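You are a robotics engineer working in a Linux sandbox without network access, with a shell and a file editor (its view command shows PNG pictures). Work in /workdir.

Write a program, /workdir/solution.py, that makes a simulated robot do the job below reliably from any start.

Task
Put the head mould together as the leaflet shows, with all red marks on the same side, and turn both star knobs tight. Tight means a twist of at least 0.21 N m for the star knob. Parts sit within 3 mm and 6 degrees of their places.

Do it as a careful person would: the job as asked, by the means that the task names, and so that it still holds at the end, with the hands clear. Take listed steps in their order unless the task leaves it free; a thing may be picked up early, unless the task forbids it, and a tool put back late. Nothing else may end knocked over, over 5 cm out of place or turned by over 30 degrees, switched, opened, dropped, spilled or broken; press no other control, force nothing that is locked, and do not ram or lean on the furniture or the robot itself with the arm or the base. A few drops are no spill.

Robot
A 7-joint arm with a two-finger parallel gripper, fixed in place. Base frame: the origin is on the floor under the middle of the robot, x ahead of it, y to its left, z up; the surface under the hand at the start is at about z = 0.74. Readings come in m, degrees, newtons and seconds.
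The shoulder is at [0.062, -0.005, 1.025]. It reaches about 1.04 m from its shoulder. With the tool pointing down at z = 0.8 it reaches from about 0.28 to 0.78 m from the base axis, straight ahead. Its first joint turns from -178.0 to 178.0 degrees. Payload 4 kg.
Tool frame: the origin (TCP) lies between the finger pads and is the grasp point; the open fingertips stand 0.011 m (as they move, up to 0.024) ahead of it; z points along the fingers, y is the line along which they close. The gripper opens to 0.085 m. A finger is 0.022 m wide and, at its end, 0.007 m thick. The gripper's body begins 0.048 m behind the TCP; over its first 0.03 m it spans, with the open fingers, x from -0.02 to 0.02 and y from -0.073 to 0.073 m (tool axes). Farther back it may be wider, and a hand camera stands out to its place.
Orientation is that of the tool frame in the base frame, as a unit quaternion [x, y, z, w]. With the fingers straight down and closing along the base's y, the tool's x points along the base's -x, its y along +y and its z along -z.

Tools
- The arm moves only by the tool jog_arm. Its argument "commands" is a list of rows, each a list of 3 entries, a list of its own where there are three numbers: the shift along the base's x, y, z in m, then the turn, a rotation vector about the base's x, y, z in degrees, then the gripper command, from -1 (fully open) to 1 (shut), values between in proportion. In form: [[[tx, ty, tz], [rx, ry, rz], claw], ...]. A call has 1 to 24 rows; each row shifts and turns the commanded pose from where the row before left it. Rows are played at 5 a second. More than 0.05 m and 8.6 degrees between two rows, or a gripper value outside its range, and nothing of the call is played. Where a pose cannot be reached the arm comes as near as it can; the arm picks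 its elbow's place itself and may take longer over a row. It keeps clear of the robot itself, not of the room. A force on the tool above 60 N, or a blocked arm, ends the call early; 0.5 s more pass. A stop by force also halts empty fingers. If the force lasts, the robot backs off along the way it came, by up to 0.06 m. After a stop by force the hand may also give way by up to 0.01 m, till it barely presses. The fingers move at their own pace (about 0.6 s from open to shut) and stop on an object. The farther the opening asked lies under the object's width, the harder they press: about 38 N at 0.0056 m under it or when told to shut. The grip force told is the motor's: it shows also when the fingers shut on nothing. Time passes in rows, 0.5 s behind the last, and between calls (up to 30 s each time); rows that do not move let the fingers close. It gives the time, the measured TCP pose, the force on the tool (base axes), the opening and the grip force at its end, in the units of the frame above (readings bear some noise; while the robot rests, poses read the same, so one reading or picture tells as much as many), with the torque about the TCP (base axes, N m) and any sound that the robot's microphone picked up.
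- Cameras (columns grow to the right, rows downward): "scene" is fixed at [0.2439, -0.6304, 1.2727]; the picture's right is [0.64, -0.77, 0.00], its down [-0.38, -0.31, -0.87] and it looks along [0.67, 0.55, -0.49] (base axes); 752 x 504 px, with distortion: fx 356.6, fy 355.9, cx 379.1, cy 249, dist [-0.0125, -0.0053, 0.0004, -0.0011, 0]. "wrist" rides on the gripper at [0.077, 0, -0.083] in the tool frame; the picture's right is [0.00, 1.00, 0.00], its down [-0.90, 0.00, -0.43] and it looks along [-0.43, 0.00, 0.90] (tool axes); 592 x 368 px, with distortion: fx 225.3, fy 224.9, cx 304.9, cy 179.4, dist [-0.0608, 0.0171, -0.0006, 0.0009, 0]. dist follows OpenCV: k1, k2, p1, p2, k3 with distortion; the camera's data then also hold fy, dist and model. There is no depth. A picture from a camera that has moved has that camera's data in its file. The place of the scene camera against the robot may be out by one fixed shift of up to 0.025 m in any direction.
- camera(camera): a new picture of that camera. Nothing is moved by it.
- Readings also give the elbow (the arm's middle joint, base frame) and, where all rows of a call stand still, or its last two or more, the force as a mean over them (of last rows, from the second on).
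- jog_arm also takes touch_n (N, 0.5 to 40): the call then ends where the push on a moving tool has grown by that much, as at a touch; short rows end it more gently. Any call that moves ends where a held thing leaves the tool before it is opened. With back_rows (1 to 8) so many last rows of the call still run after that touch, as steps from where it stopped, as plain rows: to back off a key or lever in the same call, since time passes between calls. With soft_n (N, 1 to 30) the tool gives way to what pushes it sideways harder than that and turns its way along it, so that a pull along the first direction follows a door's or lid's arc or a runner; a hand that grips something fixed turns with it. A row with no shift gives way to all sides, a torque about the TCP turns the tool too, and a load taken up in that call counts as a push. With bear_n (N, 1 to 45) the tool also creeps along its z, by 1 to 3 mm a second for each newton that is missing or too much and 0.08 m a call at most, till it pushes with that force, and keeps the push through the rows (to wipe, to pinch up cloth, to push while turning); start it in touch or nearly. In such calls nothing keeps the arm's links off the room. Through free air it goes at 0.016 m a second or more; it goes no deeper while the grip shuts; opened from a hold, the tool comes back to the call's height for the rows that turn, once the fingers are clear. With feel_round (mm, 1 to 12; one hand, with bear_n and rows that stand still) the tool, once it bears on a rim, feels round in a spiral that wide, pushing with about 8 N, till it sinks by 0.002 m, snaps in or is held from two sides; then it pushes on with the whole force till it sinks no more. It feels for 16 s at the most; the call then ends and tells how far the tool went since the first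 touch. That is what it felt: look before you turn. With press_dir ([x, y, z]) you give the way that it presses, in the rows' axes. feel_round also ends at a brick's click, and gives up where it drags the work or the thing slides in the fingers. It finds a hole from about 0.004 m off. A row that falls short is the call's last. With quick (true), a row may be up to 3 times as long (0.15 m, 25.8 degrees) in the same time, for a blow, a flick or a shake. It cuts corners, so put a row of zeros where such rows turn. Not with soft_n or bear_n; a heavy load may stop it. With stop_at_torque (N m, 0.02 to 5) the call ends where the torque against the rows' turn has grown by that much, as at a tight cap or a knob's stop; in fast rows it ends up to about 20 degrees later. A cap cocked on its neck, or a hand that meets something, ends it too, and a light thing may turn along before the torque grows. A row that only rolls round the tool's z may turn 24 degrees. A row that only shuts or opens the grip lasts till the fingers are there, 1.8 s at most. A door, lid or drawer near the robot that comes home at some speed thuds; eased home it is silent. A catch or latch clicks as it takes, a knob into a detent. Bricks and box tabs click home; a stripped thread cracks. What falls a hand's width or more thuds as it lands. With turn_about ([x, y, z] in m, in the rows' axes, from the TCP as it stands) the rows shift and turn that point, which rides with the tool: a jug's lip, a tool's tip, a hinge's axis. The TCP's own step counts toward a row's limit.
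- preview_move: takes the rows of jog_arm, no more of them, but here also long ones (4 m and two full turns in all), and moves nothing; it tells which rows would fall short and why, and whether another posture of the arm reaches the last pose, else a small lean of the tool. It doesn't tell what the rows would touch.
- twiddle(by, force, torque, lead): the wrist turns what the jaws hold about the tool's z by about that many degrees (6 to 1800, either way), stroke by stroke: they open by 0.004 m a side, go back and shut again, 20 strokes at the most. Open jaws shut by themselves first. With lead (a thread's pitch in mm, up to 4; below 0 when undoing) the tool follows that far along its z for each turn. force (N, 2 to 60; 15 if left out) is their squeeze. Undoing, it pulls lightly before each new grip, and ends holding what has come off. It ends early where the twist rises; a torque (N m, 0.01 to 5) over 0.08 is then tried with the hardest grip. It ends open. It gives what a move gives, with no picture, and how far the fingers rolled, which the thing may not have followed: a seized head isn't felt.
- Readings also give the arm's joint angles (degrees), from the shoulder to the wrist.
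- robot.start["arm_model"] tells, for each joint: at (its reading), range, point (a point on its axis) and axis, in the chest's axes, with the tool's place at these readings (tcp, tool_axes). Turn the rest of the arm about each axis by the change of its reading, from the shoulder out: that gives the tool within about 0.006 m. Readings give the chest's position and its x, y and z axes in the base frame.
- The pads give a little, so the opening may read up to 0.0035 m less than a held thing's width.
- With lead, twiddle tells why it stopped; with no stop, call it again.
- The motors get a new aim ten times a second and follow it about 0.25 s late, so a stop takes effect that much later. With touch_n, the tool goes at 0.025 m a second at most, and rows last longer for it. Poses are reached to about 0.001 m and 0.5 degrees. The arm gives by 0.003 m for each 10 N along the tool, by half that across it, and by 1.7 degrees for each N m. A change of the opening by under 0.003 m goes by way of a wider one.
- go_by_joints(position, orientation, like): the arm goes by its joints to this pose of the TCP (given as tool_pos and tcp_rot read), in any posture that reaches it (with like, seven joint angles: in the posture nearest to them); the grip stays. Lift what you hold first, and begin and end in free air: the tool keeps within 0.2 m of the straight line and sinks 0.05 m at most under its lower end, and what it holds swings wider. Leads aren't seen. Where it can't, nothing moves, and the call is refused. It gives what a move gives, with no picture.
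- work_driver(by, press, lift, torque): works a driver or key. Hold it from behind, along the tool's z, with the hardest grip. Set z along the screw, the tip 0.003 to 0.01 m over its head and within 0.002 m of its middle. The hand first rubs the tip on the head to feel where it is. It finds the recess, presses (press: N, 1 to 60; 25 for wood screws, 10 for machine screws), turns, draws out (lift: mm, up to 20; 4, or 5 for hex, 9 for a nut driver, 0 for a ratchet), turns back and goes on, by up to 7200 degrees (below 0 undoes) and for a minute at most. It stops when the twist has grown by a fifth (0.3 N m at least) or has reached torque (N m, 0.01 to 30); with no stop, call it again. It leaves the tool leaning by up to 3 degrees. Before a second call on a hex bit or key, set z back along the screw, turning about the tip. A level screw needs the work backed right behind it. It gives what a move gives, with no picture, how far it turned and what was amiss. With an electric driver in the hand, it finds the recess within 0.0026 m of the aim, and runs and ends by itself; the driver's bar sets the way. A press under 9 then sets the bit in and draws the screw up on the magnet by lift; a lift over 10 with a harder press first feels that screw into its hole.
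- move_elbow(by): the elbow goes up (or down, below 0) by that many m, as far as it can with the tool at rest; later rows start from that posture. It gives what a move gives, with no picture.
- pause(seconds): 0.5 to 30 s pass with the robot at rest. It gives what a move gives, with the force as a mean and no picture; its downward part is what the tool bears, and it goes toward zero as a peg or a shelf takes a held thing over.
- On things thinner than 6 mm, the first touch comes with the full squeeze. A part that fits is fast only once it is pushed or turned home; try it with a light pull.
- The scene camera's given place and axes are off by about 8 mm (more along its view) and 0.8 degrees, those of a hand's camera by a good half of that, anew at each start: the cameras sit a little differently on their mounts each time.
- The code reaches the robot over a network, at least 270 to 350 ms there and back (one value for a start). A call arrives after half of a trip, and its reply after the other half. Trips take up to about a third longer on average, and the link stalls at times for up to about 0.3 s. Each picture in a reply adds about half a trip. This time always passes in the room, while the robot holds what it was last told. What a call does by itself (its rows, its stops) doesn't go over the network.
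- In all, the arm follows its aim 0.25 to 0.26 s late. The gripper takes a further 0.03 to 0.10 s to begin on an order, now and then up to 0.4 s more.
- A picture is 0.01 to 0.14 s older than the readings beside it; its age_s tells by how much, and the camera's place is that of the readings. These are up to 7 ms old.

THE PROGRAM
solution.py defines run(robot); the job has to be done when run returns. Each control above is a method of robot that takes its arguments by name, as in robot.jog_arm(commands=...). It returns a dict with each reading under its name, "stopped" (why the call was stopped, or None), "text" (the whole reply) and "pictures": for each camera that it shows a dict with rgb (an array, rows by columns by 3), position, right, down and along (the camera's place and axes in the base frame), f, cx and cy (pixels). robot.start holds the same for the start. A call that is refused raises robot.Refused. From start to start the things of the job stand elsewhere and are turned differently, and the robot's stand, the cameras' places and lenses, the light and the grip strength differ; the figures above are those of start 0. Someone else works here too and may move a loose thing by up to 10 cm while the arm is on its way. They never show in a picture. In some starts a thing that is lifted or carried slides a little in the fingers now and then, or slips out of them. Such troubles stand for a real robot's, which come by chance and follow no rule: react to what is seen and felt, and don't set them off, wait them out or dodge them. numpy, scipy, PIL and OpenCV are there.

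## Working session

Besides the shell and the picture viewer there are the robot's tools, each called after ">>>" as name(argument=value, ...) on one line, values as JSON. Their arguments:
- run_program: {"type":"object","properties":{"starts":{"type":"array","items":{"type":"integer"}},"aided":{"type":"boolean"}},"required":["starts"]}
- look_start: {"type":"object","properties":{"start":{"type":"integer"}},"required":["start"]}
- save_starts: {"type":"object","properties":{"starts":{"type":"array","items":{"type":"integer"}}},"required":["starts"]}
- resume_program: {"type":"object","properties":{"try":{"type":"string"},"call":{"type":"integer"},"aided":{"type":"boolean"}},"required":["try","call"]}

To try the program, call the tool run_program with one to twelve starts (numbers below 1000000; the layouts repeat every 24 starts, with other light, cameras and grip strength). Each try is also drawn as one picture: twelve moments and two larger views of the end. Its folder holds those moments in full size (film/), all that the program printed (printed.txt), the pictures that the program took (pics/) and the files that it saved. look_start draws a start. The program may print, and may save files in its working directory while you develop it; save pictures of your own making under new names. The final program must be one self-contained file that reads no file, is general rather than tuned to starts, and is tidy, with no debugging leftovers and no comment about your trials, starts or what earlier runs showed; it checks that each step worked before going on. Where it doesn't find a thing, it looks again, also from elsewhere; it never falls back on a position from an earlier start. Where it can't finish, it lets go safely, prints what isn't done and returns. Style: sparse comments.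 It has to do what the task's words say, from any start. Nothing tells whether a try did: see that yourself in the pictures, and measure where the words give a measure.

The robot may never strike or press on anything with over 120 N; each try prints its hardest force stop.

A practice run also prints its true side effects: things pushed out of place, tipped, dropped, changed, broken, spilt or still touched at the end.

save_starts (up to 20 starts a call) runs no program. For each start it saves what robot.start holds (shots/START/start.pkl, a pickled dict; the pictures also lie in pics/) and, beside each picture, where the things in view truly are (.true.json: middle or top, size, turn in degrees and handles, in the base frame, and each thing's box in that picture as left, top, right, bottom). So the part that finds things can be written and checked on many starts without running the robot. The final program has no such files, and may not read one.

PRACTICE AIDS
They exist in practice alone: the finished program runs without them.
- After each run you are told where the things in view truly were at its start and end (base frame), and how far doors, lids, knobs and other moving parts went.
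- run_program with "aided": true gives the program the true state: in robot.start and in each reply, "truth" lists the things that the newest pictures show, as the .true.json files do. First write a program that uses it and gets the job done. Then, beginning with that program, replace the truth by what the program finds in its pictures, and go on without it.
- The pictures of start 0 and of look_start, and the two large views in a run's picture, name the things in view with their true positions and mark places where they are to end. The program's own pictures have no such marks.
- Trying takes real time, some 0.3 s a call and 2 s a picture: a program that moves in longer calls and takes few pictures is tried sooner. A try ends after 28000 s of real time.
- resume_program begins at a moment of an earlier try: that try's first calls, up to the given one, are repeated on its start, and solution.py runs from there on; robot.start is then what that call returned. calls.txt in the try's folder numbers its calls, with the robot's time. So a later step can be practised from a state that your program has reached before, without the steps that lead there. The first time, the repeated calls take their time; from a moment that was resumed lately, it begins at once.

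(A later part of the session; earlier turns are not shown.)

```bash
cd /workdir/dev; wc -l src/*.py; cat build.py plain.sh; cat src/a_geometry.py src/b_parts.py
```

```text
  158 src/a_geometry.py
  192 src/b_parts.py
  287 src/c_vision.py
  154 src/d_bench.py
  157 src/e_arm.py
  149 src/f_grasps.py
  581 src/g_job.py
 1678 total
import glob,sys
src='\n\n'.join(open(f).read() for f in sorted(glob.glob('/workdir/dev/src/*.py')))
open('/workdir/dev/sol.py','w').write(src)
if len(sys.argv)>1:
    extra=''.join('\n\n'+open(f'/workdir/dev/{f}').read() for f in sys.argv[1:] if f!='final')
    open('/workdir/solution.py','w').write(src+extra)
#!/bin/bash
# usage: plain.sh starts... ; builds drop harness with those starts plain
cd /workdir/dev
python3 - "$@" <<'EOP' > plainlist.py
import pickle,sys
print('_PLAIN =',[pickle.load(open(f'/workdir/shots/{s}/start.pkl','rb'))['pictures']['wrist']['position'].tolist() for s in sys.argv[1:]])
EOP
python3 build.py dbg.py plainlist.py drops.py
"""Assembles the head mould. Lengths are in mm, angles in degrees, poses are 4x4 matrices."""
import collections
import contextlib
import copy
import functools
import itertools

import cv2
import numpy as np
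from numpy.linalg import inv, norm
from scipy.spatial.transform import Rotation

NOMINAL_TABLE = 740.0
STEEL, GREY, DARK, RED, BRASS, TABLE, MAT = range(7)


# ---------------------------------------------------------------- geometry

def pose(at=(0, 0, 0), yaw=0.0, pitch=0.0, roll=0.0):
    return frame(at, Rotation.from_euler('ZYX', [yaw, pitch, roll], degrees=True))


def frame(at, rotation):
    T = np.eye(4)
    T[:3, :3], T[:3, 3] = rotation.as_matrix(), at
    return T


def moved(T, by):
    T = T.copy()
    T[:3, 3] += by
    return T


def raised(T, by):
    return moved(T, (0, 0, by))


def apply(T, points):
    return np.asarray(points) @ T[:3, :3].T + T[:3, 3]


def turn_between(A, B):
    return Rotation.from_matrix(B[:3, :3] @ A[:3, :3].T).as_rotvec(degrees=True)


def heading(v):
    return np.degrees(np.arctan2(v[1], v[0]))


def direction(angle):
    return np.array([np.cos(np.radians(angle)), np.sin(np.radians(angle)), 0.0])


def tilt(T):
    return np.degrees(np.arccos(np.clip(T[2, 2], -1, 1)))


def wrap(angle):
    return (angle + 180) % 360 - 180


def unit(v):
    return v / (norm(v, axis=-1, keepdims=True) + 1e-9)


def corners(lo, hi):
    return np.array(list(itertools.product(*zip(lo, hi))), float)


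COMPASS = np.array([direction(angle) for angle in range(0, 360, 15)])


class Shape:
    """Solids that hide things, edges that show in pictures and spots of known colour."""

    def __init__(self, spacing):
        self.spacing = spacing
        self.boxes, self.rods = [], []
        self.edges, self.spots = np.zeros((0, 6)), np.zeros((0, 7))

    def line(self, a, b):
        a, b = np.array(a, float), np.array(b, float)
        n = max(1, round(norm(b - a) / self.spacing))
        points = a + np.outer((np.arange(n) + 0.8) / (n + 0.6), b - a)
        self.edges = np.vstack([self.edges, np.c_[points, np.tile(unit(b - a), (n, 1))]])

    def rectangle(self, x, y, z, length, width):
        for s in (-0.5, 0.5):
            self.line((x - length / 2, y + s * width, z), (x + length / 2, y + s * width, z))
            self.line((x + s * length, y - width / 2, z), (x + s * length, y + width / 2, z))

    def ring(self, x, y, z, diameter, squash=1.0, lobes=0.0):
        def curve(a):
            r = diameter / 2 + lobes * np.cos(6 * a)
            return np.c_[x + r * np.cos(a), y + squash * r * np.sin(a), np.full(len(a), z)]

        a = np.linspace(0, 2 * np.pi, max(8, round(np.pi * diameter / self.spacing)), endpoint=False)
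        self.edges = np.vstack([self.edges, np.c_[curve(a), unit(curve(a + 1e-3) - curve(a))]])

    def paint(self, colour, normal, xs, ys, zs):
        spots = [(*p, *normal, colour) for p in itertools.product(xs, ys, zs)]
        self.spots = np.vstack([self.spots, spots])

    def solid(self, x, y, z0, z1, length, width):
        half = np.array([length, width]) / 2
        self.boxes.append((np.r_[(x, y) - half, z0], np.r_[(x, y) + half, z1]))

    def cage(self, z0, z1, length, width):
        for z in (z0, z1):
            self.rectangle(0, 0, z, length, width)
        for x, y in corners((-length / 2, -width / 2), (length / 2, width / 2)):
            self.line((x, y, z0), (x, y, z1))

    def rod(self, x, y, z0, z1, diameter, colour=None):
        self.rods.append((x, y, z0, z1, diameter / 2))
        if colour is not None:
            for normal in map(direction, range(0, 360, 30)):
                px, py, _ = normal * diameter / 2
                self.paint(colour, normal, [x + px], [y + py], np.arange(z0 + 3, z1 - 1, 5))

    def solids(self):
        for lo, hi in self.boxes:
            yield corners(lo, hi)
        for x, y, z0, z1, radius in self.rods:
            yield np.array([direction(a) * radius + (x, y, z) for a in range(0, 360, 30) for z in (z0, z1)])

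    def hides(self, points, eye, skin=0.2):
        ray = eye - points + 1e-9
        hidden = np.zeros(len(points), bool)
        for lo, hi in self.boxes:
            a, b = (lo + skin - points) / ray, (hi - skin - points) / ray
            hidden |= np.maximum(a, b).min(1) > np.minimum(a, b).max(1).clip(0)
        for x, y, z0, z1, radius in self.rods:
            offset = points[:, :2] - (x, y)
            run = (ray[:, :2] ** 2).sum(1)
            middle = -(offset * ray[:, :2]).sum(1) / run
            half = np.sqrt((middle ** 2 - ((offset ** 2).sum(1) - (radius - skin) ** 2) / run).clip(0))
            a, b = (z0 + skin - points[:, 2]) / ray[:, 2], (z1 - skin - points[:, 2]) / ray[:, 2]
            enter = np.maximum(middle - half, np.minimum(a, b)).clip(0)
            hidden |= np.minimum(middle + half, np.maximum(a, b)) > enter
        return hidden

    def seen_from(self, eye, up):
        """Visible edges and spots. Upright faces mirror the bench, so their colour is left out."""
        edges = [self.edges]
        for x, y, z0, z1, radius in self.rods:
            towards = eye[:2] - (x, y)
            spread = np.degrees(np.arccos(min(1, radius / (norm(towards) + 1e-9))))
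            for side in (-spread, spread):
                px, py, _ = direction(heading(towards) + side) * radius
                heights = np.arange(z0 + self.spacing / 2, z1, self.spacing)
                edges.append(np.reshape([(x + px, y + py, z, 0, 0, 1) for z in heights], (-1, 6)))
        edges = np.vstack(edges)
        end_on = abs((unit(eye - edges[:, :3]) * edges[:, 3:]).sum(1)) > 0.96
        spots = self.spots[(self.spots[:, 3:6] @ up > 0.6) | (self.spots[:, 6] >= DARK)]
        facing = (unit(eye - spots[:, :3]) * spots[:, 3:6]).sum(1) > 0.35
        return edges[~end_on & ~self.hides(edges[:, :3], eye)], spots[facing & ~self.hides(spots[:, :3], eye)]
# ---------------------------------------------------------------- the parts

def base_shape():
    s = Shape(4.0)
    s.cage(0, 26, 180, 84)
    s.solid(0, 0, 0, 18, 180, 84)
    s.solid(0, 0, 0, 40, 10.4, 40)
    s.rectangle(0, 0, 40, 10.4, 40)
    s.rectangle(-48.3, -33, 26, 48.7, 9.3)
    for side in (-1, 1):
        s.solid(0, side * 32.8, 0, 26, 180, 18.4)
        s.solid(side * 74.8, 0, 0, 26, 30.4, 84)
        s.rectangle(side * 33, 0, 26, 53.2, 47.2)
        s.ring(side * 33, 0, 18, 17.2)
        s.rod(side * 73, 0, 26, 77, 10)
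        s.rod(side * 73, 0, 77, 90, 8)
        s.ring(side * 73, 0, 91.3, 5.9)
    s.paint(GREY, (0, 0, 1), (-80, -40, 0, 40, 80), [34], [26])
    s.paint(GREY, (0, 0, 1), (-82, 40, 80), [-33], [26])
    s.paint(RED, (0, 0, 1), (-5, -2, 2, 5), [-40.7], [26])
    return s


def pin_shape():
    s = Shape(2.0)
    s.rod(0, 0, 0, 8, 16, STEEL)
    s.rod(0, 0, 8, 31, 9, STEEL)
    for z, diameter in ((0, 16), (8, 16), (33, 6), (33, 6.3), (33, 6.6)):
        s.ring(0, 0, z, diameter)
    s.paint(STEEL, (0, 0, 1), (-4.3, 4.3), (-4.3, 4.3), [8])
    s.paint(STEEL, (0, 0, 1), (-1, 1), (-1, 1), [33])
    s.paint(STEEL, (0, 0, -1), (-3, 3), (-3, 3), [0])
    return s


def block_shape(height, cavity_up):
    s = Shape(3.0)
    s.cage(0, height, 52, 46)
    s.solid(0, 0, 0, height, 52, 46)
    s.ring(0, 0, height if cavity_up else 0, 39, squash=0.833)
    for side in (-1, 1):
        z = height * (side > 0)
        s.paint(STEEL, (0, 0, side), (-21, 21), (-18, -9, 9), [z])
        s.paint(STEEL, (side, 0, 0), [side * 26], (-17, 0, 17), (6, 18))
        s.paint(STEEL, (0, side, 0), (-20, 20), [side * 23], (6, 12, 18))
        if cavity_up:
            s.rod(side * 20.5, 17.5, height, height + 5, 5)
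            s.ring(side * 20.5, 17.5, height + 6, 4)
    for side, end in itertools.product((-1, 1), repeat=2):
        colour, z = RED if side < end else GREY, height * (end > 0)
        s.paint(colour, (0, 0, end), (-6, -2, 2, 6), [side * 21.7], [z])
        s.paint(colour, (0, side, 0), (-5, 0, 5), [side * 23], [z - 5 * end])
    return s


def plate_shape():
    s = Shape(4.0)
    s.cage(0, 10, 176, 48)
    s.solid(0, 0, 0, 10, 176, 48)
    for z, side in ((0, -1), (10, 1)):
        for x, diameter in ((-73, 11), (0, 13), (73, 11)):
            s.ring(x, 0, z, diameter)
        s.paint(STEEL, (0, 0, side), (-82, -45, 0, 45, 82), (-17, 17), [z])
    return s


def bush_shape():
    s = Shape(2.0)
    s.rod(0, 0, 0, 36, 12, BRASS)
    s.rod(0, 0, 36, 47, 20, BRASS)
    for z, diameter in ((0, 11), (36, 20), (47, 20), (47, 9.6)):
        s.ring(0, 0, z, diameter)
    s.paint(BRASS, (0, 0, 1), (-5, 5), (-5, 5), [47])
    return s


def knob_shape():
    s = Shape(2.0)
    s.rod(0, 0, 0, 7.2, 17)
    s.paint(BRASS, (0, 0, -1), (-4.4, 4.4), (-4.4, 4.4), [0])
    s.ring(0, 0, 0, 17)
    s.rod(0, 0, 7.2, 19.5, 23.6)
    for angle in range(0, 360, 60):
        x, y, _ = direction(angle) * 11.2
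        s.rod(x, y, 7.2, 19.5, 8.6)
        s.paint(DARK, (0, 0, 1), [x], [y], [19.5])
        s.paint(DARK, direction(angle), [x * 1.39], [y * 1.39], (11, 16))
    for z in (7.2, 19.5):
        s.ring(0, 0, z, 27.5, lobes=1.8)
    for z in (0, 19.5):
        s.ring(0, 0, z, 8.3)
    return s


Jaw = collections.namedtuple('Jaw', 'along width patch cost')


def side_jaws(angles, width, breadth, bottom, top, cost=0.0):
    """Lines along which the pads can close on a part, each with the patch that they hold."""
    patch = corners((0, -breadth / 2, bottom), (0, breadth / 2, top))
    return [Jaw(direction(angle), width, apply(pose(yaw=angle), patch), cost) for angle in angles]


def end_jaws(length, breadth):
    patch = corners((-breadth / 2, -breadth / 2, length / 2), (breadth / 2, breadth / 2, length / 2))
    return [Jaw(np.array([0, 0, side]), length, patch, 3) for side in (-1, 1)]


def block_jaws(height):
    return side_jaws((90, 270), 46, 52, 0, height) + side_jaws((0, 180), 52, 46, 0, height, 0.3) + end_jaws(height, 46)


def block_twins(height):
    return [np.eye(4), pose(yaw=180), pose((0, 0, height), pitch=180), pose((0, 0, height), roll=180)]


class Kind:
    """A sort of part.

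    period: its symmetry about z, 0 if it is round
    lying:  (pitch, roll) of the ways in which it can lie other than upright
    lows:   heights of the fingertips over its foot when it stands, best first
    twins:  the turns of it that have much the same outline
    """

    def __init__(self, name, shape, period, lying=(), jaws=(), lows=(), twins=(np.eye(4),)):
        self.name, self.shape, self.period = name, shape, period
        self.jaws, self.lows, self.twins = jaws, lows, twins
        self.spins = range(0, 360, period or 15)
        self.points = np.vstack([shape.edges[:, :3], *shape.solids()])
        self.size = np.ptp(self.points, axis=0)
        self.centre = np.array([0, 0, self.size[2] / 2])
        self.rests = [self.rest(pitch, roll) for pitch, roll in [(0, 0), *lying]]
        self.step = 4 if self.size[0] > 100 else 10

    def rest(self, pitch, roll):
        T = pose(pitch=pitch, roll=roll) @ pose(-self.centre)
        return raised(T, -apply(T, self.points)[:, 2].min())

    def headings(self, attitude):
        """The attitude's rotation matrix in all distinct turns about the vertical."""
        period = self.period if abs(attitude[2, 2]) > 0.9999 else 360
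        return np.array([(pose(yaw=yaw) @ attitude)[:3, :3] for yaw in range(0, max(period, 1), self.step)])

    def attitudes(self):
        for zenith in range(0, 181 if len(self.rests) > 1 else 50, self.step):
            count = max(1, round(self.period * np.sin(np.radians(zenith)) / (1.25 * self.step)))
            for azimuth in np.linspace(0, self.period, count, endpoint=False):
                yield pose(pitch=zenith) @ pose(yaw=azimuth)

    def skin(self):
        """A few well spread points of its surface, from its centre."""
        points = np.vstack([self.points, self.shape.spots[:, :3]]) - self.centre
        distances, chosen = norm(points, axis=1) + 1000, []
        for _ in range(64):
            chosen.append(points[distances.argmax()])
            distances = np.minimum(distances, norm(points - chosen[-1], axis=1))
        return np.array(chosen)


BLOCK_SIDES = [(90, 0), (-90, 0), (0, 90), (0, -90), (180, 0)]
ROUND = range(0, 360, 15)
BASE = Kind('mould base', base_shape(), 360)
PIN = Kind('core pin', pin_shape(), 0, [(98.7, 0)],
           side_jaws(ROUND, 9, 0, 15, 31) + side_jaws(ROUND, 16, 0, 0, 8, 3) + end_jaws(33, 2), (17, 20, 13))
LOWER = Kind('lower block', block_shape(26, True), 360, BLOCK_SIDES, block_jaws(26), (11, 15, 18), block_twins(26))
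UPPER = Kind('upper block', block_shape(24, False), 360, BLOCK_SIDES, block_jaws(24), (3, 9, 14, 17), block_twins(24))
PLATE = Kind('clamp plate', plate_shape(), 180, [], side_jaws((90, 270), 48, 8, 0, 10), (1.3,))
BUSH = Kind('sprue bush', bush_shape(), 0, [(83.7, 0), (180, 0)],
            side_jaws(ROUND, 20, 0, 36, 47) + side_jaws(ROUND, 12, 0, 4, 28, 3) + end_jaws(47, 8), (37.5,))
KNOB = Kind('star knob', knob_shape(), 60, [(0, 90), (180, 0), (0, 54)],
            side_jaws(range(30, 360, 60), 28, 12, 7.5, 19.5) + side_jaws(range(0, 360, 60), 31, 2, 7.5, 19.5, 6)
            + end_jaws(19.5, 12), (4, 9, 13))


class Thing:
    def __init__(self, kind, T):
        self.kind, self.T = kind, T
        self.edges, self.score, self.evidence = 1.0, 1.0, 0.0

    @property
    def centre(self):
        return apply(self.T, self.kind.centre)

    @property
    def points(self):
        return apply(self.T, self.kind.points)

    def hides(self, points, eye):
        back = inv(self.T)
        return self.kind.shape.hides(apply(back, points), apply(back, eye), skin=-1.0)
```

```bash
cd /workdir/dev; cat src/c_vision.py
```

```text
# ---------------------------------------------------------------- seeing

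def tip_reach(gap):
    """How far the fingertips stand ahead of the TCP."""
    return 11 + 0.925 * (np.sqrt(57.1 ** 2 - (gap / 2 - 5) ** 2) - 43.05)


def finger_pieces(gap):
    """The fingers and their links as convex pieces in the tool frame, each between two rectangles."""
    tip, h = tip_reach(gap), gap / 2
    pieces = [((11, h, h + 7.5, tip), (11, h, h + 9, tip - 8)),
              ((11, h, h + 11, tip - 8), (11, h, h + 14, tip - 38)),
              ((20, h + 1, h + 15, tip - 38), (20, 6, 22, -82)),
              ((15, h + 8, h + 20, tip - 38), (15, h + 8, h + 35, tip - 46)),
              ((15, h + 8, h + 35, tip - 46), (17, 20, 73, -85))]
    return [np.array([(x * half, side * y, z) for half, inner, outer, z in piece
                      for x in (-1, 1) for y in (inner, outer)]) for piece in pieces for side in (-1, 1)]


def sample(image, pixels, mode=cv2.INTER_LINEAR):
    return cv2.remap(image, pixels.astype(np.float32), None, mode)


def ramp(x, zero, one):
    return np.clip((x - zero) / (one - zero), 0, 1)


class View:
    """An undistorted wrist picture. `mount` is the shared correction of the camera's given pose."""

    def __init__(self, picture, tool, gap, mount):
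        self.K = np.array([[picture['f'], 0, picture['cx']], [0, picture['fy'], picture['cy']], [0, 0, 1]])
        axes = np.array([picture['right'], picture['down'], picture['along']]).T
        self.given = frame(np.array(picture['position']) * 1000, Rotation.from_matrix(axes))
        self.mount, self.tool, self.gap = mount, tool, gap
        rgb = np.asarray(picture['rgb'], np.float32)
        maps = cv2.initUndistortRectifyMap(self.K, np.array(picture['dist']), None, self.K,
                                           rgb.shape[1::-1], cv2.CV_32FC1)
        rgb = cv2.remap(rgb, *maps, cv2.INTER_CUBIC, borderMode=cv2.BORDER_REPLICATE)
        self.image = cv2.GaussianBlur(rgb.clip(0, 255), (0, 0), 0.6)
        self.prepare()

    def prepare(self):
        self.clear = self.clear_of_hand()
        self.colours = self.classify()
        self.field = self.edge_field()

    @property
    def T(self):
        return self.given @ self.mount

    @property
    def eye(self):
        return self.T[:3, 3]

    def project(self, points):
        P = (self.K @ inv(self.T)[:3]).astype(points.dtype)
        q = points.reshape(-1, 3) @ P[:, :3].T + P[:, 3]
        return (q[:, :2] / q[:, 2:].clip(1)).reshape(*points.shape[:-1], 2)

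    def shows(self, points):
        x, y = np.rint(self.project(points)).astype(int).T
        rows, columns = self.clear.shape
        return self.clear[y.clip(0, rows - 1), x.clip(0, columns - 1)] > 0

    def clear_of_hand(self):
        clear = np.zeros(self.image.shape[:2], np.uint8)
        clear[4:-4, 4:-4] = 1
        for piece in finger_pieces(self.gap) + [corners((-38, -42, -85), (38, 42, -65))]:
            pixels = np.rint(self.project(apply(self.tool, piece))).astype(np.int32)
            cv2.fillConvexPoly(clear, cv2.convexHull(pixels), 0)
        return cv2.erode(clear, np.ones((3, 3), np.uint8))

    def classify(self):
        logs = np.log(self.image + 6)
        u, v, light = logs[..., 0] - logs[..., 1], logs[..., 2] - logs[..., 1], logs.mean(2)
        green = (u < -0.11) & (v < -0.07) & (self.clear > 0)
        if not green.any():
            return np.zeros((*u.shape, 7), np.float16)
        u, v, light = (c - np.median(c[green]) for c in (u, v, light))
        grey = ramp(np.hypot(u - 0.2, v - 0.18), 0.22, 0.12)
        return np.dstack([grey * ramp(light, -0.7, -0.3),
                          grey,
                          grey * ramp(light, 0.2, -0.2),
                          ramp(u, 0.3, 0.5) * ramp(v, -0.2, -0.05),
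                          ramp(u - v, 0.15, 0.35) * ramp(v, 0.05, -0.1),
                          ramp(np.hypot(u, v), 0.17, 0.09),
                          ramp(v - u, 0.2, 0.35)]).astype(np.float16)

    def edge_field(self):
        """Edge direction as a doubled angle, of length near 1 on any clear edge."""
        gx = cv2.Sobel(self.image, cv2.CV_32F, 1, 0, scale=1 / 8)
        gy = cv2.Sobel(self.image, cv2.CV_32F, 0, 1, scale=1 / 8)
        xx, xy, yy = (cv2.GaussianBlur((a * b).sum(2) * self.clear, (0, 0), 0.7)
                      for a, b in ((gx, gx), (gx, gy), (gy, gy)))
        strength = xx + yy + 14
        return np.dstack([(yy - xx) / strength, -2 * xy / strength, np.ones_like(xx)]) * self.clear[..., None]

    def agreement(self, points, tangents):
        pixels = self.project(points)
        along = self.project(points + tangents) - pixels
        x, y = along[..., 0], along[..., 1]
        found = sample(self.field, pixels)
        value = (found[..., 0] * (x * x - y * y) + found[..., 1] * 2 * x * y) / (x * x + y * y + 1e-6)
        return value.clip(0), found[..., 2]

    def colour_at(self, points, colours):
        pixels = np.rint(self.project(points)).astype(int)
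        rows, columns = self.clear.shape
        y, x = pixels[..., 1].clip(0, rows - 1), pixels[..., 0].clip(0, columns - 1)
        shown = np.float32(self.clear[y, x])
        return self.colours[y, x, colours.astype(int)] * shown, shown

    def outline(self, thing, others=()):
        """Edge points, their tangents, spots and their colours that this view should show."""
        T, eye = thing.T, self.eye
        edges, spots = thing.kind.shape.seen_from(apply(inv(T), eye), T[2, :3])
        points = apply(T, np.vstack([edges[:, :3], spots[:, :3]]))
        shown = self.shows(points)
        for other in others:
            shown &= ~other.hides(points, eye)
        n = len(edges)
        return (points[:n][shown[:n]], edges[shown[:n], 3:] @ T[:3, :3].T,
                points[n:][shown[n:]], spots[shown[n:], 6])

    def without(self, things):
        """This view, blind to the edges that these things account for."""
        mask = np.ones_like(self.clear)
        for thing in things:
            points, tangents, _, _ = self.outline(thing, [other for other in things if other is not thing])
            half = tangents * thing.kind.shape.spacing / 2
            strokes = self.project(np.stack([points - half, points + half], axis=1))
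            cv2.polylines(mask, list(np.int32(np.rint(strokes))), False, 0, 2)
        view = copy.copy(self)
        view.field = self.field * mask[..., None]
        return view

    def edge_offsets(self, points, tangents, reach):
        """Normals of the projected edges, and how far along them the picture's edges lie."""
        pixels = self.project(points)
        along = unit(self.project(points + 0.1 * tangents) - pixels)
        normals = along[:, ::-1] * (-1, 1)
        steps = np.arange(-reach - 1, reach + 1.01, 0.25)
        lines = pixels[:, None] + steps[:, None] * normals[:, None]
        profile = sum(sample(self.image, lines + k * along[:, None], cv2.INTER_CUBIC) for k in (-1, 0, 1)) / 3
        slope = norm(profile[:, 4:] - profile[:, :-4], axis=2)
        before, here, after, steps = slope[:, :-2], slope[:, 1:-1], slope[:, 2:], steps[3:-3]
        peaks = (here >= before) & (here > after) & (here > 4)
        peaks &= sample(self.clear, lines[:, 3:-3], cv2.INTER_NEAREST) > 0
        best = (peaks * np.sqrt(here) * np.exp(-(steps / reach) ** 2)).argmax(1)
        a, b, c = (x[np.arange(len(best)), best] for x in (before, here, after))
        return normals, steps[best] + 0.125 * (a - c) / np.minimum(a - 2 * b + c, -1e-6), peaks.any(1)


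def judge(thing, views, others=()):
    """Scores from 0 to 1 how well the edges bear the thing out.

    The full score also asks for the right colours and for edges in every direction, which a mere line lacks.
    """
    sums = np.zeros(6)
    for view in views:
        points, tangents, spots, colours = view.outline(thing, others)
        if len(points) > 5:
            (edge,), (shown,) = view.agreement(points[None], tangents[None])
            normals, offsets, found = view.edge_offsets(points, tangents, 1.5)
            edge = edge * found * ramp(abs(offsets), 1.5, 0.5)
            rarity = 1 / (((normals @ normals.T) ** 8).mean(1) + 0.1)
            facing = (normals @ COMPASS[:, :2].T) ** 4
            weakest = (edge @ facing / (shown @ facing + 1)).min() * shown.sum()
            colour, _ = view.colour_at(spots, colours)
            tally = np.array([edge @ rarity / rarity.mean(), weakest, shown.sum(), colour.sum(), len(spots), 1])
            sums += tally * (250 / norm(view.eye - thing.centre)) ** 2
    matched, weakest, edge_count, coloured, spot_count, view_count = sums
    thing.edges = matched / (edge_count + 10)
    thing.score = np.sqrt(matched * weakest) / (edge_count + 10) * (coloured + 0.5) / (spot_count + 0.6)
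    thing.evidence = (thing.score - 0.17) * thing.kind.shape.spacing * edge_count / (view_count + 1e-6)
    return thing


def best_twin(thing, views, others):
    twins = (judge(Thing(thing.kind, thing.T @ twin), views, others) for twin in thing.kind.twins)
    return max(twins, key=lambda twin: twin.evidence)


def refine(thing, views, slack, others=(), reaches=(4, 2.5, 1.5, 1.5), axes=np.eye(3), mount=None):
    """Pulls the thing's edges onto those in the views.

    `slack` is the expected error along and about `axes`. A given `mount` is fitted too, in place.
    """
    thing = Thing(thing.kind, thing.T)
    slack = np.r_[slack, (5, 5, 10, 0.7, 0.7, 0.7) if mount is not None else ()]
    stiffness, total = np.diag(1 / slack ** 2), np.zeros(len(slack))
    for reach in reaches:
        rows, errors, centre = [], [], thing.centre
        for view in views:
            points, tangents, _, _ = view.outline(thing, others)
            if len(points) < 6:
                continue
            normals, offsets, found = view.edge_offsets(points, tangents, reach)
            local = apply(inv(view.T), points)
            pull = normals * np.diag(view.K)[:2] / local[:, 2:]
            pull = np.c_[pull, -(pull * local[:, :2]).sum(1) / local[:, 2]]
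            push = pull @ view.T[:3, :3].T
            row = np.c_[push @ axes, np.radians(np.cross(points - centre, push)) @ axes,
                        -pull, -np.radians(np.cross(local, pull))]
            rows.append(row[found, :len(slack)])
            errors.append(offsets[found])
        if not rows:
            break
        J, error, step = np.vstack(rows), np.concatenate(errors), np.zeros(len(slack))
        for _ in range(10):
            weighted = J.T / (1 + ((error - J @ step) / max(0.4, reach / 4)) ** 2)
            step = np.linalg.solve(weighted @ J + stiffness, weighted @ error - stiffness @ total)
        total += step
        turn = Rotation.from_rotvec(axes @ step[3:6], degrees=True)
        thing.T = frame(centre + axes @ step[:3], turn) @ moved(thing.T, -centre)
        if mount is not None:
            mount[:] = mount @ frame(step[6:9], Rotation.from_rotvec(step[9:], degrees=True))
    return judge(thing, views, others)


@functools.cache
def outlines(kind):
    """A kind's edges and spots about its centre as seen from all sides, by zenith and azimuth."""
    edges, spots = [], []
    for zenith, azimuth in itertools.product(range(4, 184, 8), ROUND):
        towards = pose(yaw=azimuth, pitch=zenith)[:3, 2]
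        e, s = kind.shape.seen_from(kind.centre + 320 * towards, towards)
        s = s if len(s) else kind.shape.spots
        for table, rows, count in ((edges, e, 48), (spots, s, 12)):
            rows = rows[np.linspace(0, len(rows) - 1, count).round().astype(int)]
            table.append(np.c_[rows[:, :3] - kind.centre, rows[:, 3:]])
    return np.float32(edges), np.float32(spots)


def rough_scores(kind, turns, places, views, others):
    """Scores many poses at once, given as rotation matrices and places of the centre."""
    edges, spots = outlines(kind)

    def colour(view, side, R, at):
        value, shown = view.colour_at(spots[side, :, :3] @ R + at, spots[side, :, 6])
        telling = ((spots[side, :, 3:6] @ R)[..., 2] > 0.6) | (spots[side, :, 6] >= DARK)
        return value * telling + 0.003, shown * telling

    def edge(view, side, R, at):
        points = edges[side, :, :3] @ R + at
        value, shown = view.agreement(points, edges[side, :, 3:] @ R)
        promising = value.sum(1) > 0.3 * shown.sum(1)
        for other in others:
            shown[promising] *= ~other.hides(points[promising].reshape(-1, 3), view.eye).reshape(-1, shown.shape[1])
        return value * (shown > 0), shown

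    result = np.ones(len(places))
    for measure, doubt in ((colour, 0.05), (edge, 10)):
        total, count = np.zeros(len(places)), np.full(len(places), float(doubt))
        for view in views:
            index = np.flatnonzero((result > 0.45) & view.shows(places))
            if len(index):
                ray = np.einsum('nij,ni->nj', turns[index], view.eye - places[index])
                side = np.degrees(np.arccos(unit(ray)[:, 2])) // 8 * 24 + np.rint(heading(ray.T) / 15) % 24
                value, shown = measure(view, side.astype(int), turns[index].transpose(0, 2, 1), places[index, None])
                weight = (250 / norm(ray, axis=1)) ** 2
                total[index] += weight * value.sum(1)
                count[index] += weight * shown.sum(1)
        result *= (total / count).clip(0, 1)
    return result


def search(kind, options, views, count, others=()):
    """The best few of the options, each a rotation matrix with places of the centre."""
    turns = np.repeat(np.float32([R for R, _ in options]), [len(places) for _, places in options], axis=0)
    places = np.float32(np.vstack([places for _, places in options]))
    scores, found = np.zeros(len(places)), []
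    for i in range(0, len(places), 4000):
        scores[i:i + 4000] = rough_scores(kind, turns[i:i + 4000], places[i:i + 4000], views, others)
    while len(found) < count and scores.max(initial=0) > 0.2:
        i = scores.argmax()
        found.append(Thing(kind, frame(places[i], Rotation.from_matrix(turns[i])) @ pose(-kind.centre)))
        found[-1].score = scores[i]
        scores[norm(places - places[i], axis=1) < 12] = 0
    return found


def resting_on(kind, rest, places):
    """Options for `search`: the kind in that resting pose on each of the places."""
    centres = places + apply(rest, kind.centre)
    return [(R, centres) for R in kind.headings(rest)]
```

```bash
cd /workdir/dev; cat src/d_bench.py src/e_arm.py
```

```text
# ---------------------------------------------------------------- the bench

CELL, CELLS = 2.0, 720
CHECKERED = np.indices((CELLS, CELLS)).sum(0) % 2 == 0
FLAT = (20, 20, 0.3, 0.01, 0.01, 20)
FREE = (10, 10, 6, 10, 10, 15)


def least_score(kind):
    return 0.38 if kind.size[0] > 40 else 0.22


def disc(radius):
    size = 2 * round(radius / CELL) + 1
    return cv2.getStructuringElement(cv2.MORPH_ELLIPSE, (size, size))


def depth_inside(mask):
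    return CELL * cv2.distanceTransform(mask.astype(np.uint8), cv2.DIST_L2, 5)


class Bench:
    """Maps of the bench from above, put together from many views."""

    def __init__(self, views, base):
        self.views, self.level = views, base.T[2, 3]
        self.origin = base.T[:2, 3] - CELL * CELLS / 2
        self.weights = [self.steep_part(view) for view in views]
        self.busy = [1 - view.colours[..., [TABLE, MAT]].max(2) for view in views]
        self.map_trays()
        self.clutter = np.zeros_like(self.relief)
        self.covered = self.share(self.busy, 9, unseen=1)
        self.girth = depth_inside(cv2.morphologyEx(np.uint8(self.covered > 0.4), cv2.MORPH_CLOSE, disc(8)))
        self.bulky = cv2.morphologyEx(np.uint8(self.covered > 0.8), cv2.MORPH_OPEN, disc(60)) > 0

    def cells(self, points):
        index = np.rint((np.asarray(points)[..., :2] - self.origin) / CELL).astype(int).clip(0, CELLS - 1)
        return index[..., 1], index[..., 0]

    def places(self, mask, heights):
        return np.c_[self.origin + CELL * np.c_[columns, rows], self.level + heights[mask]]

    def footprint(self, points):
        mask = np.zeros((CELLS, CELLS), np.uint8)
        cv2.fillConvexPoly(mask, cv2.convexHull(np.int32(np.c_[self.cells(points)[::-1]])), 1)
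        return mask

    @staticmethod
    def steep_part(view):
        rows, columns = np.indices(view.clear.shape)
        rays = unit(np.dstack([columns, rows, np.ones_like(rows)]) @ (view.T[:3, :3] @ inv(view.K)).T)
        return view.clear * (rays[..., 2] < -0.55)

    def share(self, images, height, unseen=0.0):
        """Mean of the images over the views, on a level plane."""
        plane = np.array([[CELL, 0, self.origin[0]], [0, CELL, self.origin[1]], [0, 0, self.level + height], [0, 0, 1]])
        sums = np.zeros((CELLS, CELLS, 2), np.float32)
        for view, image, weight in zip(self.views, images, self.weights):
            layers = np.dstack([np.float32(image) * weight, weight])
            sums += cv2.warpPerspective(layers, view.K @ inv(view.T)[:3] @ plane, (CELLS, CELLS),
                                        flags=cv2.INTER_LINEAR | cv2.WARP_INVERSE_MAP)
        return (sums[..., 0] + unseen * 1e-3) / (sums[..., 1] + 1e-3)

    def map_trays(self):
        blue = self.share([view.colours[..., MAT] for view in self.views], 4) > 0.4
        blue = cv2.morphologyEx(np.uint8(blue), cv2.MORPH_OPEN, disc(2))
        count, labels, stats, _ = cv2.connectedComponentsWithStats(cv2.morphologyEx(blue, cv2.MORPH_CLOSE, disc(10)))
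        floors = np.zeros((CELLS, CELLS), np.uint8)
        for i in range(1, count):
            if stats[i, cv2.CC_STAT_AREA] * CELL ** 2 > 8000:
                box = cv2.boxPoints(cv2.minAreaRect(np.argwhere(labels == i)[:, ::-1].astype(np.int32)))
                cv2.fillConvexPoly(floors, np.int32(np.rint(box)), 1)
        outside = depth_inside(cv2.morphologyEx(floors, cv2.MORPH_OPEN, disc(14)) == 0)
        self.trays = outside < 16
        self.floor = np.float32(4 * (outside < 8))
        self.relief = np.float32(self.trays * (4 + 12 * ramp(outside, 3, 11)))

    def hides(self, points, eye):
        hidden = np.zeros(len(points), bool)
        for height in (9, 12, 15.5):
            part = (self.level + height - points[:, 2]) / (eye[2] - points[:, 2])
            hidden |= (part > 0) & (self.relief[self.cells(points + part[:, None] * (eye - points))] > height)
        return hidden

    def heights(self, things):
        heights = np.maximum(self.relief, self.clutter)
        for thing in things:
            for solid in thing.kind.shape.solids():
                points = apply(thing.T, solid)
                heights = np.maximum(heights, self.footprint(points) * np.float32(points[:, 2].max() - self.level))
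        return heights

    def level_candidates(self, kind, rests, known):
        """Poses in which the kind may rest on the table or in a tray."""
        free = sum(self.footprint(thing.points) for thing in known) == 0
        for rest in rests:
            narrowest = np.ptp(apply(rest, kind.points), axis=0)[:2].min()
            zone = free & ~self.bulky & (self.girth > max(0, narrowest / 2 - 11)) & (CHECKERED | (narrowest < 22))
            slack = FLAT if tilt(rest) < 1 else (20, 20, 1, 2, 2, 20)
            for guess in search(kind, resting_on(kind, rest, self.places(zone, self.floor)), self.views, 10, [self]):
                thing = refine(guess, self.views, slack, [self], reaches=(3, 2, 1.5))
                if free[self.footprint(thing.points) > 0].mean() > 0.7:
                    yield best_twin(thing, self.views, [self])

    def perched_candidates(self, kind, near, views, known):
        """Poses in which the kind may lie on other things, or lean on them, near a point."""
        heights = self.heights(known)
        solid, close = cv2.erode(heights, disc(2)).ravel(), cv2.dilate(heights, disc(2)).ravel()
        circle = self.footprint(near + 130 * COMPASS) > 0
        zone = circle & (self.girth > 0) & (CHECKERED | (kind.size[0] < 22))
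        cells, places = np.flatnonzero(zone), self.places(zone, 0 * heights)

        def supported(R):
            skin = np.float32(kind.skin @ R.T)
            under = cells + (np.rint(skin[:, :2] / CELL).astype(int) @ (1, CELLS))[:, None]
            lift = (solid[under] - skin[:, 2:]).max(0)
            touching = np.float32(close[under] - skin[:, 2:] > lift - 1 - kind.size.max() ** 0.5 / 4)
            stable = (np.float32(COMPASS[::2] @ skin.T > -2) @ touching).all(0)
            return R, places[stable] + np.outer(lift[stable], (0, 0, 1))

        def fit(guess):
            return refine(guess, views, FREE, [self] + known, reaches=(5, 3.5, 2.5, 1.5, 1.5))

        guesses = [guess for attitude in kind.attitudes()
                   for guess in search(kind, [supported(R) for R in kind.headings(attitude)], views, 4)]
        best = sorted(map(fit, sorted(guesses, key=lambda guess: guess.score)[-50:]), key=lambda thing: thing.evidence)
        for thing in best[-3:]:
            for nudge in np.random.default_rng(0).normal(0, (2, 2, 2, 6, 6, 6), (20, 6)):
                guess = Thing(kind, thing.T @ pose(kind.centre + nudge[:3], *nudge[3:]) @ pose(-kind.centre))
                thing = max(thing, fit(guess), key=lambda thing: thing.evidence)
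            yield best_twin(thing, views, [self] + known)

    def choose(self, wanted, candidates):
        """The best candidates of the wanted kinds that do not overlap."""
        wanted, found, free = list(wanted), [], np.ones((CELLS, CELLS), bool)
        for thing in sorted(candidates, key=lambda thing: -thing.evidence):
            area = self.footprint(thing.points) > 0
            if thing.kind in wanted and thing.score > least_score(thing.kind) and free[area].mean() > 0.7:
                wanted.remove(thing.kind)
                found.append(thing)
                free &= ~area
        return found

    def map_clutter(self, known):
        """Heights of whatever is neither a tray nor a known thing. What was not seen counts too."""
        explained = np.uint8(sum(self.footprint(thing.points) for thing in known) > 0)
        explained = cv2.dilate(explained, disc(10)) | cv2.dilate(np.uint8(self.trays), disc(6))
        standing = cv2.morphologyEx(np.uint8((self.covered > 0.75) & (explained == 0)), cv2.MORPH_OPEN, disc(4)) > 0
        slope, heights = 20 + 3 * depth_inside(standing), np.zeros(standing.shape, np.float32)
        for height in (25, 40, 60, 100, 160, 280):
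            heights[standing] = height
            standing &= self.share(self.busy, height, unseen=1) > 0.75
        self.clutter = np.minimum(heights, slope)
# ---------------------------------------------------------------- the arm

SHOULDER = np.array([60.0, 0.0, 1025.0])
UPPER_ARM, FOREARM, WRIST_TO_TCP = 421.0, 314.0, 309.0
WRIST_NEAREST, WRIST_REACH = 265.0, 722.0
CAMERA_AT, CAMERA_ALONG = np.array([77.0, 0, -83]), np.array([-0.43, 0, 0.903])
FULL_GAP = 85.0
STILL = (np.zeros(3), np.zeros(3))


class Setback(Exception):
    """A step went wrong and may be tried again."""


def pointing_down(at, yaw, pitch=0.0):
    """At yaw 0 the camera is on the -x side; a positive pitch leans the hand towards its camera."""
    return pose(at, yaw, 180 - pitch)


def wrist_of(T):
    return T[..., :3, 3] - WRIST_TO_TCP * T[..., :3, 2] - SHOULDER


def roll_of(T):
    """About the angle of the last joint at this pose."""
    return wrap(heading(T[..., :3, 1].T) + 90 - heading(wrist_of(T).T))


def wrist_bend(T):
    """The angle between forearm and tool with the elbow up."""
    stretch, along = norm(wrist_of(T), axis=-1, keepdims=True), unit(wrist_of(T))
    cosine = ((stretch ** 2 + FOREARM ** 2 - UPPER_ARM ** 2) / (2 * stretch * FOREARM)).clip(-1, 1)
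    forearm = along * cosine - unit((0, 0, 1) - along * along[..., 2:]) * np.sqrt(1 - cosine ** 2)
    return np.degrees(np.arccos((forearm * T[..., :3, 2]).sum(-1).clip(-1, 1)))


def within_reach(T):
    """The pose, drawn in towards the robot as far as is needed to reach it."""
    wrist = wrist_of(T)
    excess = norm(wrist[:2]) - np.sqrt(WRIST_REACH ** 2 - wrist[2] ** 2)
    return moved(T, -max(0, excess) * direction(heading(wrist)))


class Chain:
    def __init__(self, start):
        model, axes, origin = start['arm_model'], np.array(start['chest axes']), np.array(start['chest position'])
        self.zero, self.limits = np.radians(model['at']), np.radians(model['range'])
        self.points = (np.array(model['point']) @ axes + origin) * 1000
        self.axes = unit(np.array(model['axis']) @ axes)
        self.tool = frame((np.array(model['tcp']) @ axes + origin) * 1000,
                          Rotation.from_matrix((np.array(model['tool_axes']) @ axes).T))

    def forward(self, joints):
        T, points, axes = np.eye(4), [], []
        for point, axis, angle in zip(self.points, self.axes, joints - self.zero):
            points.append(apply(T, point))
            axes.append(T[:3, :3] @ axis)
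            turn = Rotation.from_rotvec(axis * angle)
            T = T @ frame(point - turn.apply(point), turn)
        return T @ self.tool, np.array(points), np.array(axes)

    def joints_for(self, target):
        """Elbow-up joint angles in degrees, or None if the pose is out of reach."""
        margin = np.array([0.25, 0.2, 0.25, 0.1, 0.25, 0.1, 0.25])
        upright = np.array([0, 0, 3, 0, 0, 0, 0])
        roll, solutions = roll_of(target), []
        for seed in [roll] + [roll - 360 * np.sign(roll)] * int(abs(roll) > 135):
            joints = np.radians([heading(wrist_of(target)), 40, 0, 80, 0, 57, seed])
            for i in range(60):
                T, points, axes = self.forward(joints)
                error = np.r_[target[:3, 3] - T[:3, 3], 300 * np.radians(turn_between(T, target))]
                over = joints.clip(self.limits[:, 0] + margin, self.limits[:, 1] - margin) - joints
                rows = np.vstack([np.cross(axes, T[:3, 3] - points).T, 300 * axes.T,
                                  np.diag(300 * (over != 0)), np.diag(upright), 4 * np.eye(7)])
                step = np.linalg.lstsq(rows, np.r_[error, 300 * over, -upright * joints, np.zeros(7)], rcond=None)[0]
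                if abs(step).max() < 1e-3:
                    break
                joints += step * min(1, 0.4 * 0.95 ** i / abs(step).max())
            if norm(error) < 4:
                solutions.append(np.degrees(joints))
        return min(solutions, key=lambda q: abs(q[2]), default=None)


class Arm:
    def __init__(self, robot):
        self.robot, self.state = robot, robot.start
        self.chain = Chain(robot.start)
        self.mount = np.eye(4)
        self.opening = self.gap

    @property
    def tool(self):
        return frame(np.array(self.state['tool_pos']) * 1000, Rotation.from_quat(self.state['tcp_rot']))

    @property
    def gap(self):
        return float(np.clip(self.state['finger_gap'] * 1000, 0, FULL_GAP))

    def look(self):
        return View(self.robot.camera(camera='wrist')['pictures']['wrist'], self.tool, self.gap, self.mount)

    def jog(self, steps, **options):
        """Plays (shift, turn) steps; False if they were cut short."""
        claw = float(np.clip(1 - 2 * self.opening / FULL_GAP, -1, 1))
        rows = [[(np.asarray(shift) / 1000).tolist(), np.asarray(turn, float).tolist(), claw] for shift, turn in steps]
        for i in range(0, len(rows), 24):
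            self.state = self.robot.jog_arm(commands=rows[i:i + 24], **options)
            if self.state['stopped'] or 'out of reach' in self.state['text']:
                return False
        return True

    def open_to(self, gap):
        self.opening = gap
        self.jog([STILL])

    def follow(self, poses, step=25.0, **options):
        steps = []
        for A, B in zip([self.tool, *poses], poses):
            shift, turn = B[:3, 3] - A[:3, 3], turn_between(A, B)
            n = int(np.ceil(max(norm(shift) / step, norm(turn) / 8, 1e-6)))
            steps += [(shift / n, turn / n)] * n
        return self.jog(steps, **options)

    def rise(self, by, step=25.0, **options):
        return self.follow([raised(self.tool, by)], step, **options)

    def settle(self, target, tolerance=0.3):
        for _ in range(7):
            shift, turn = target[:3, 3] - self.tool[:3, 3], turn_between(self.tool, target)
            if norm(shift[:2]) < tolerance and abs(shift[2]) < 2 * tolerance and norm(turn) < 2 * tolerance:
                return
            if norm(shift) > 10 or norm(turn) > 5 or not self.jog([(0.6 * shift, 0.5 * turn), STILL]):
                return

    def sweep(self, target):
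        """Poses on the straight way to the target, turning the way that the last joint allows."""
        ends, yaws, leans = (self.tool, target), [], []
        joints = self.chain.joints_for(target)
        for T, roll in zip(ends, (self.state['joint angles'][6], roll_of(target) if joints is None else joints[6])):
            yaws.append(heading(wrist_of(T)) - 180 + roll + wrap(roll_of(T) - roll))
            leans.append(turn_between(pointing_down(T[:3, 3], yaws[-1]), T))
        a, b = (np.r_[T[:3, 3], yaw, lean] for T, yaw, lean in zip(ends, yaws, leans))
        n = int(max(norm((b - a)[:3]) / 20, norm((b - a)[3:]) / 7)) + 2
        return [frame(p[:3], Rotation.from_rotvec(p[4:], degrees=True)) @ pointing_down((0, 0, 0), p[3])
                for p in np.linspace(a, b, n)]

    def swing_to(self, target):
        """Goes by the joints, which also puts the elbow back up."""
        joints = self.chain.joints_for(target)
        if joints is None:
            return False
        try:
            self.state = self.robot.go_by_joints(position=(target[:3, 3] / 1000).tolist(), like=joints.tolist(),
                                                 orientation=Rotation.from_matrix(target[:3, :3]).as_quat().tolist())
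        except self.robot.Refused:
            return False
        return not self.state['stopped']
```

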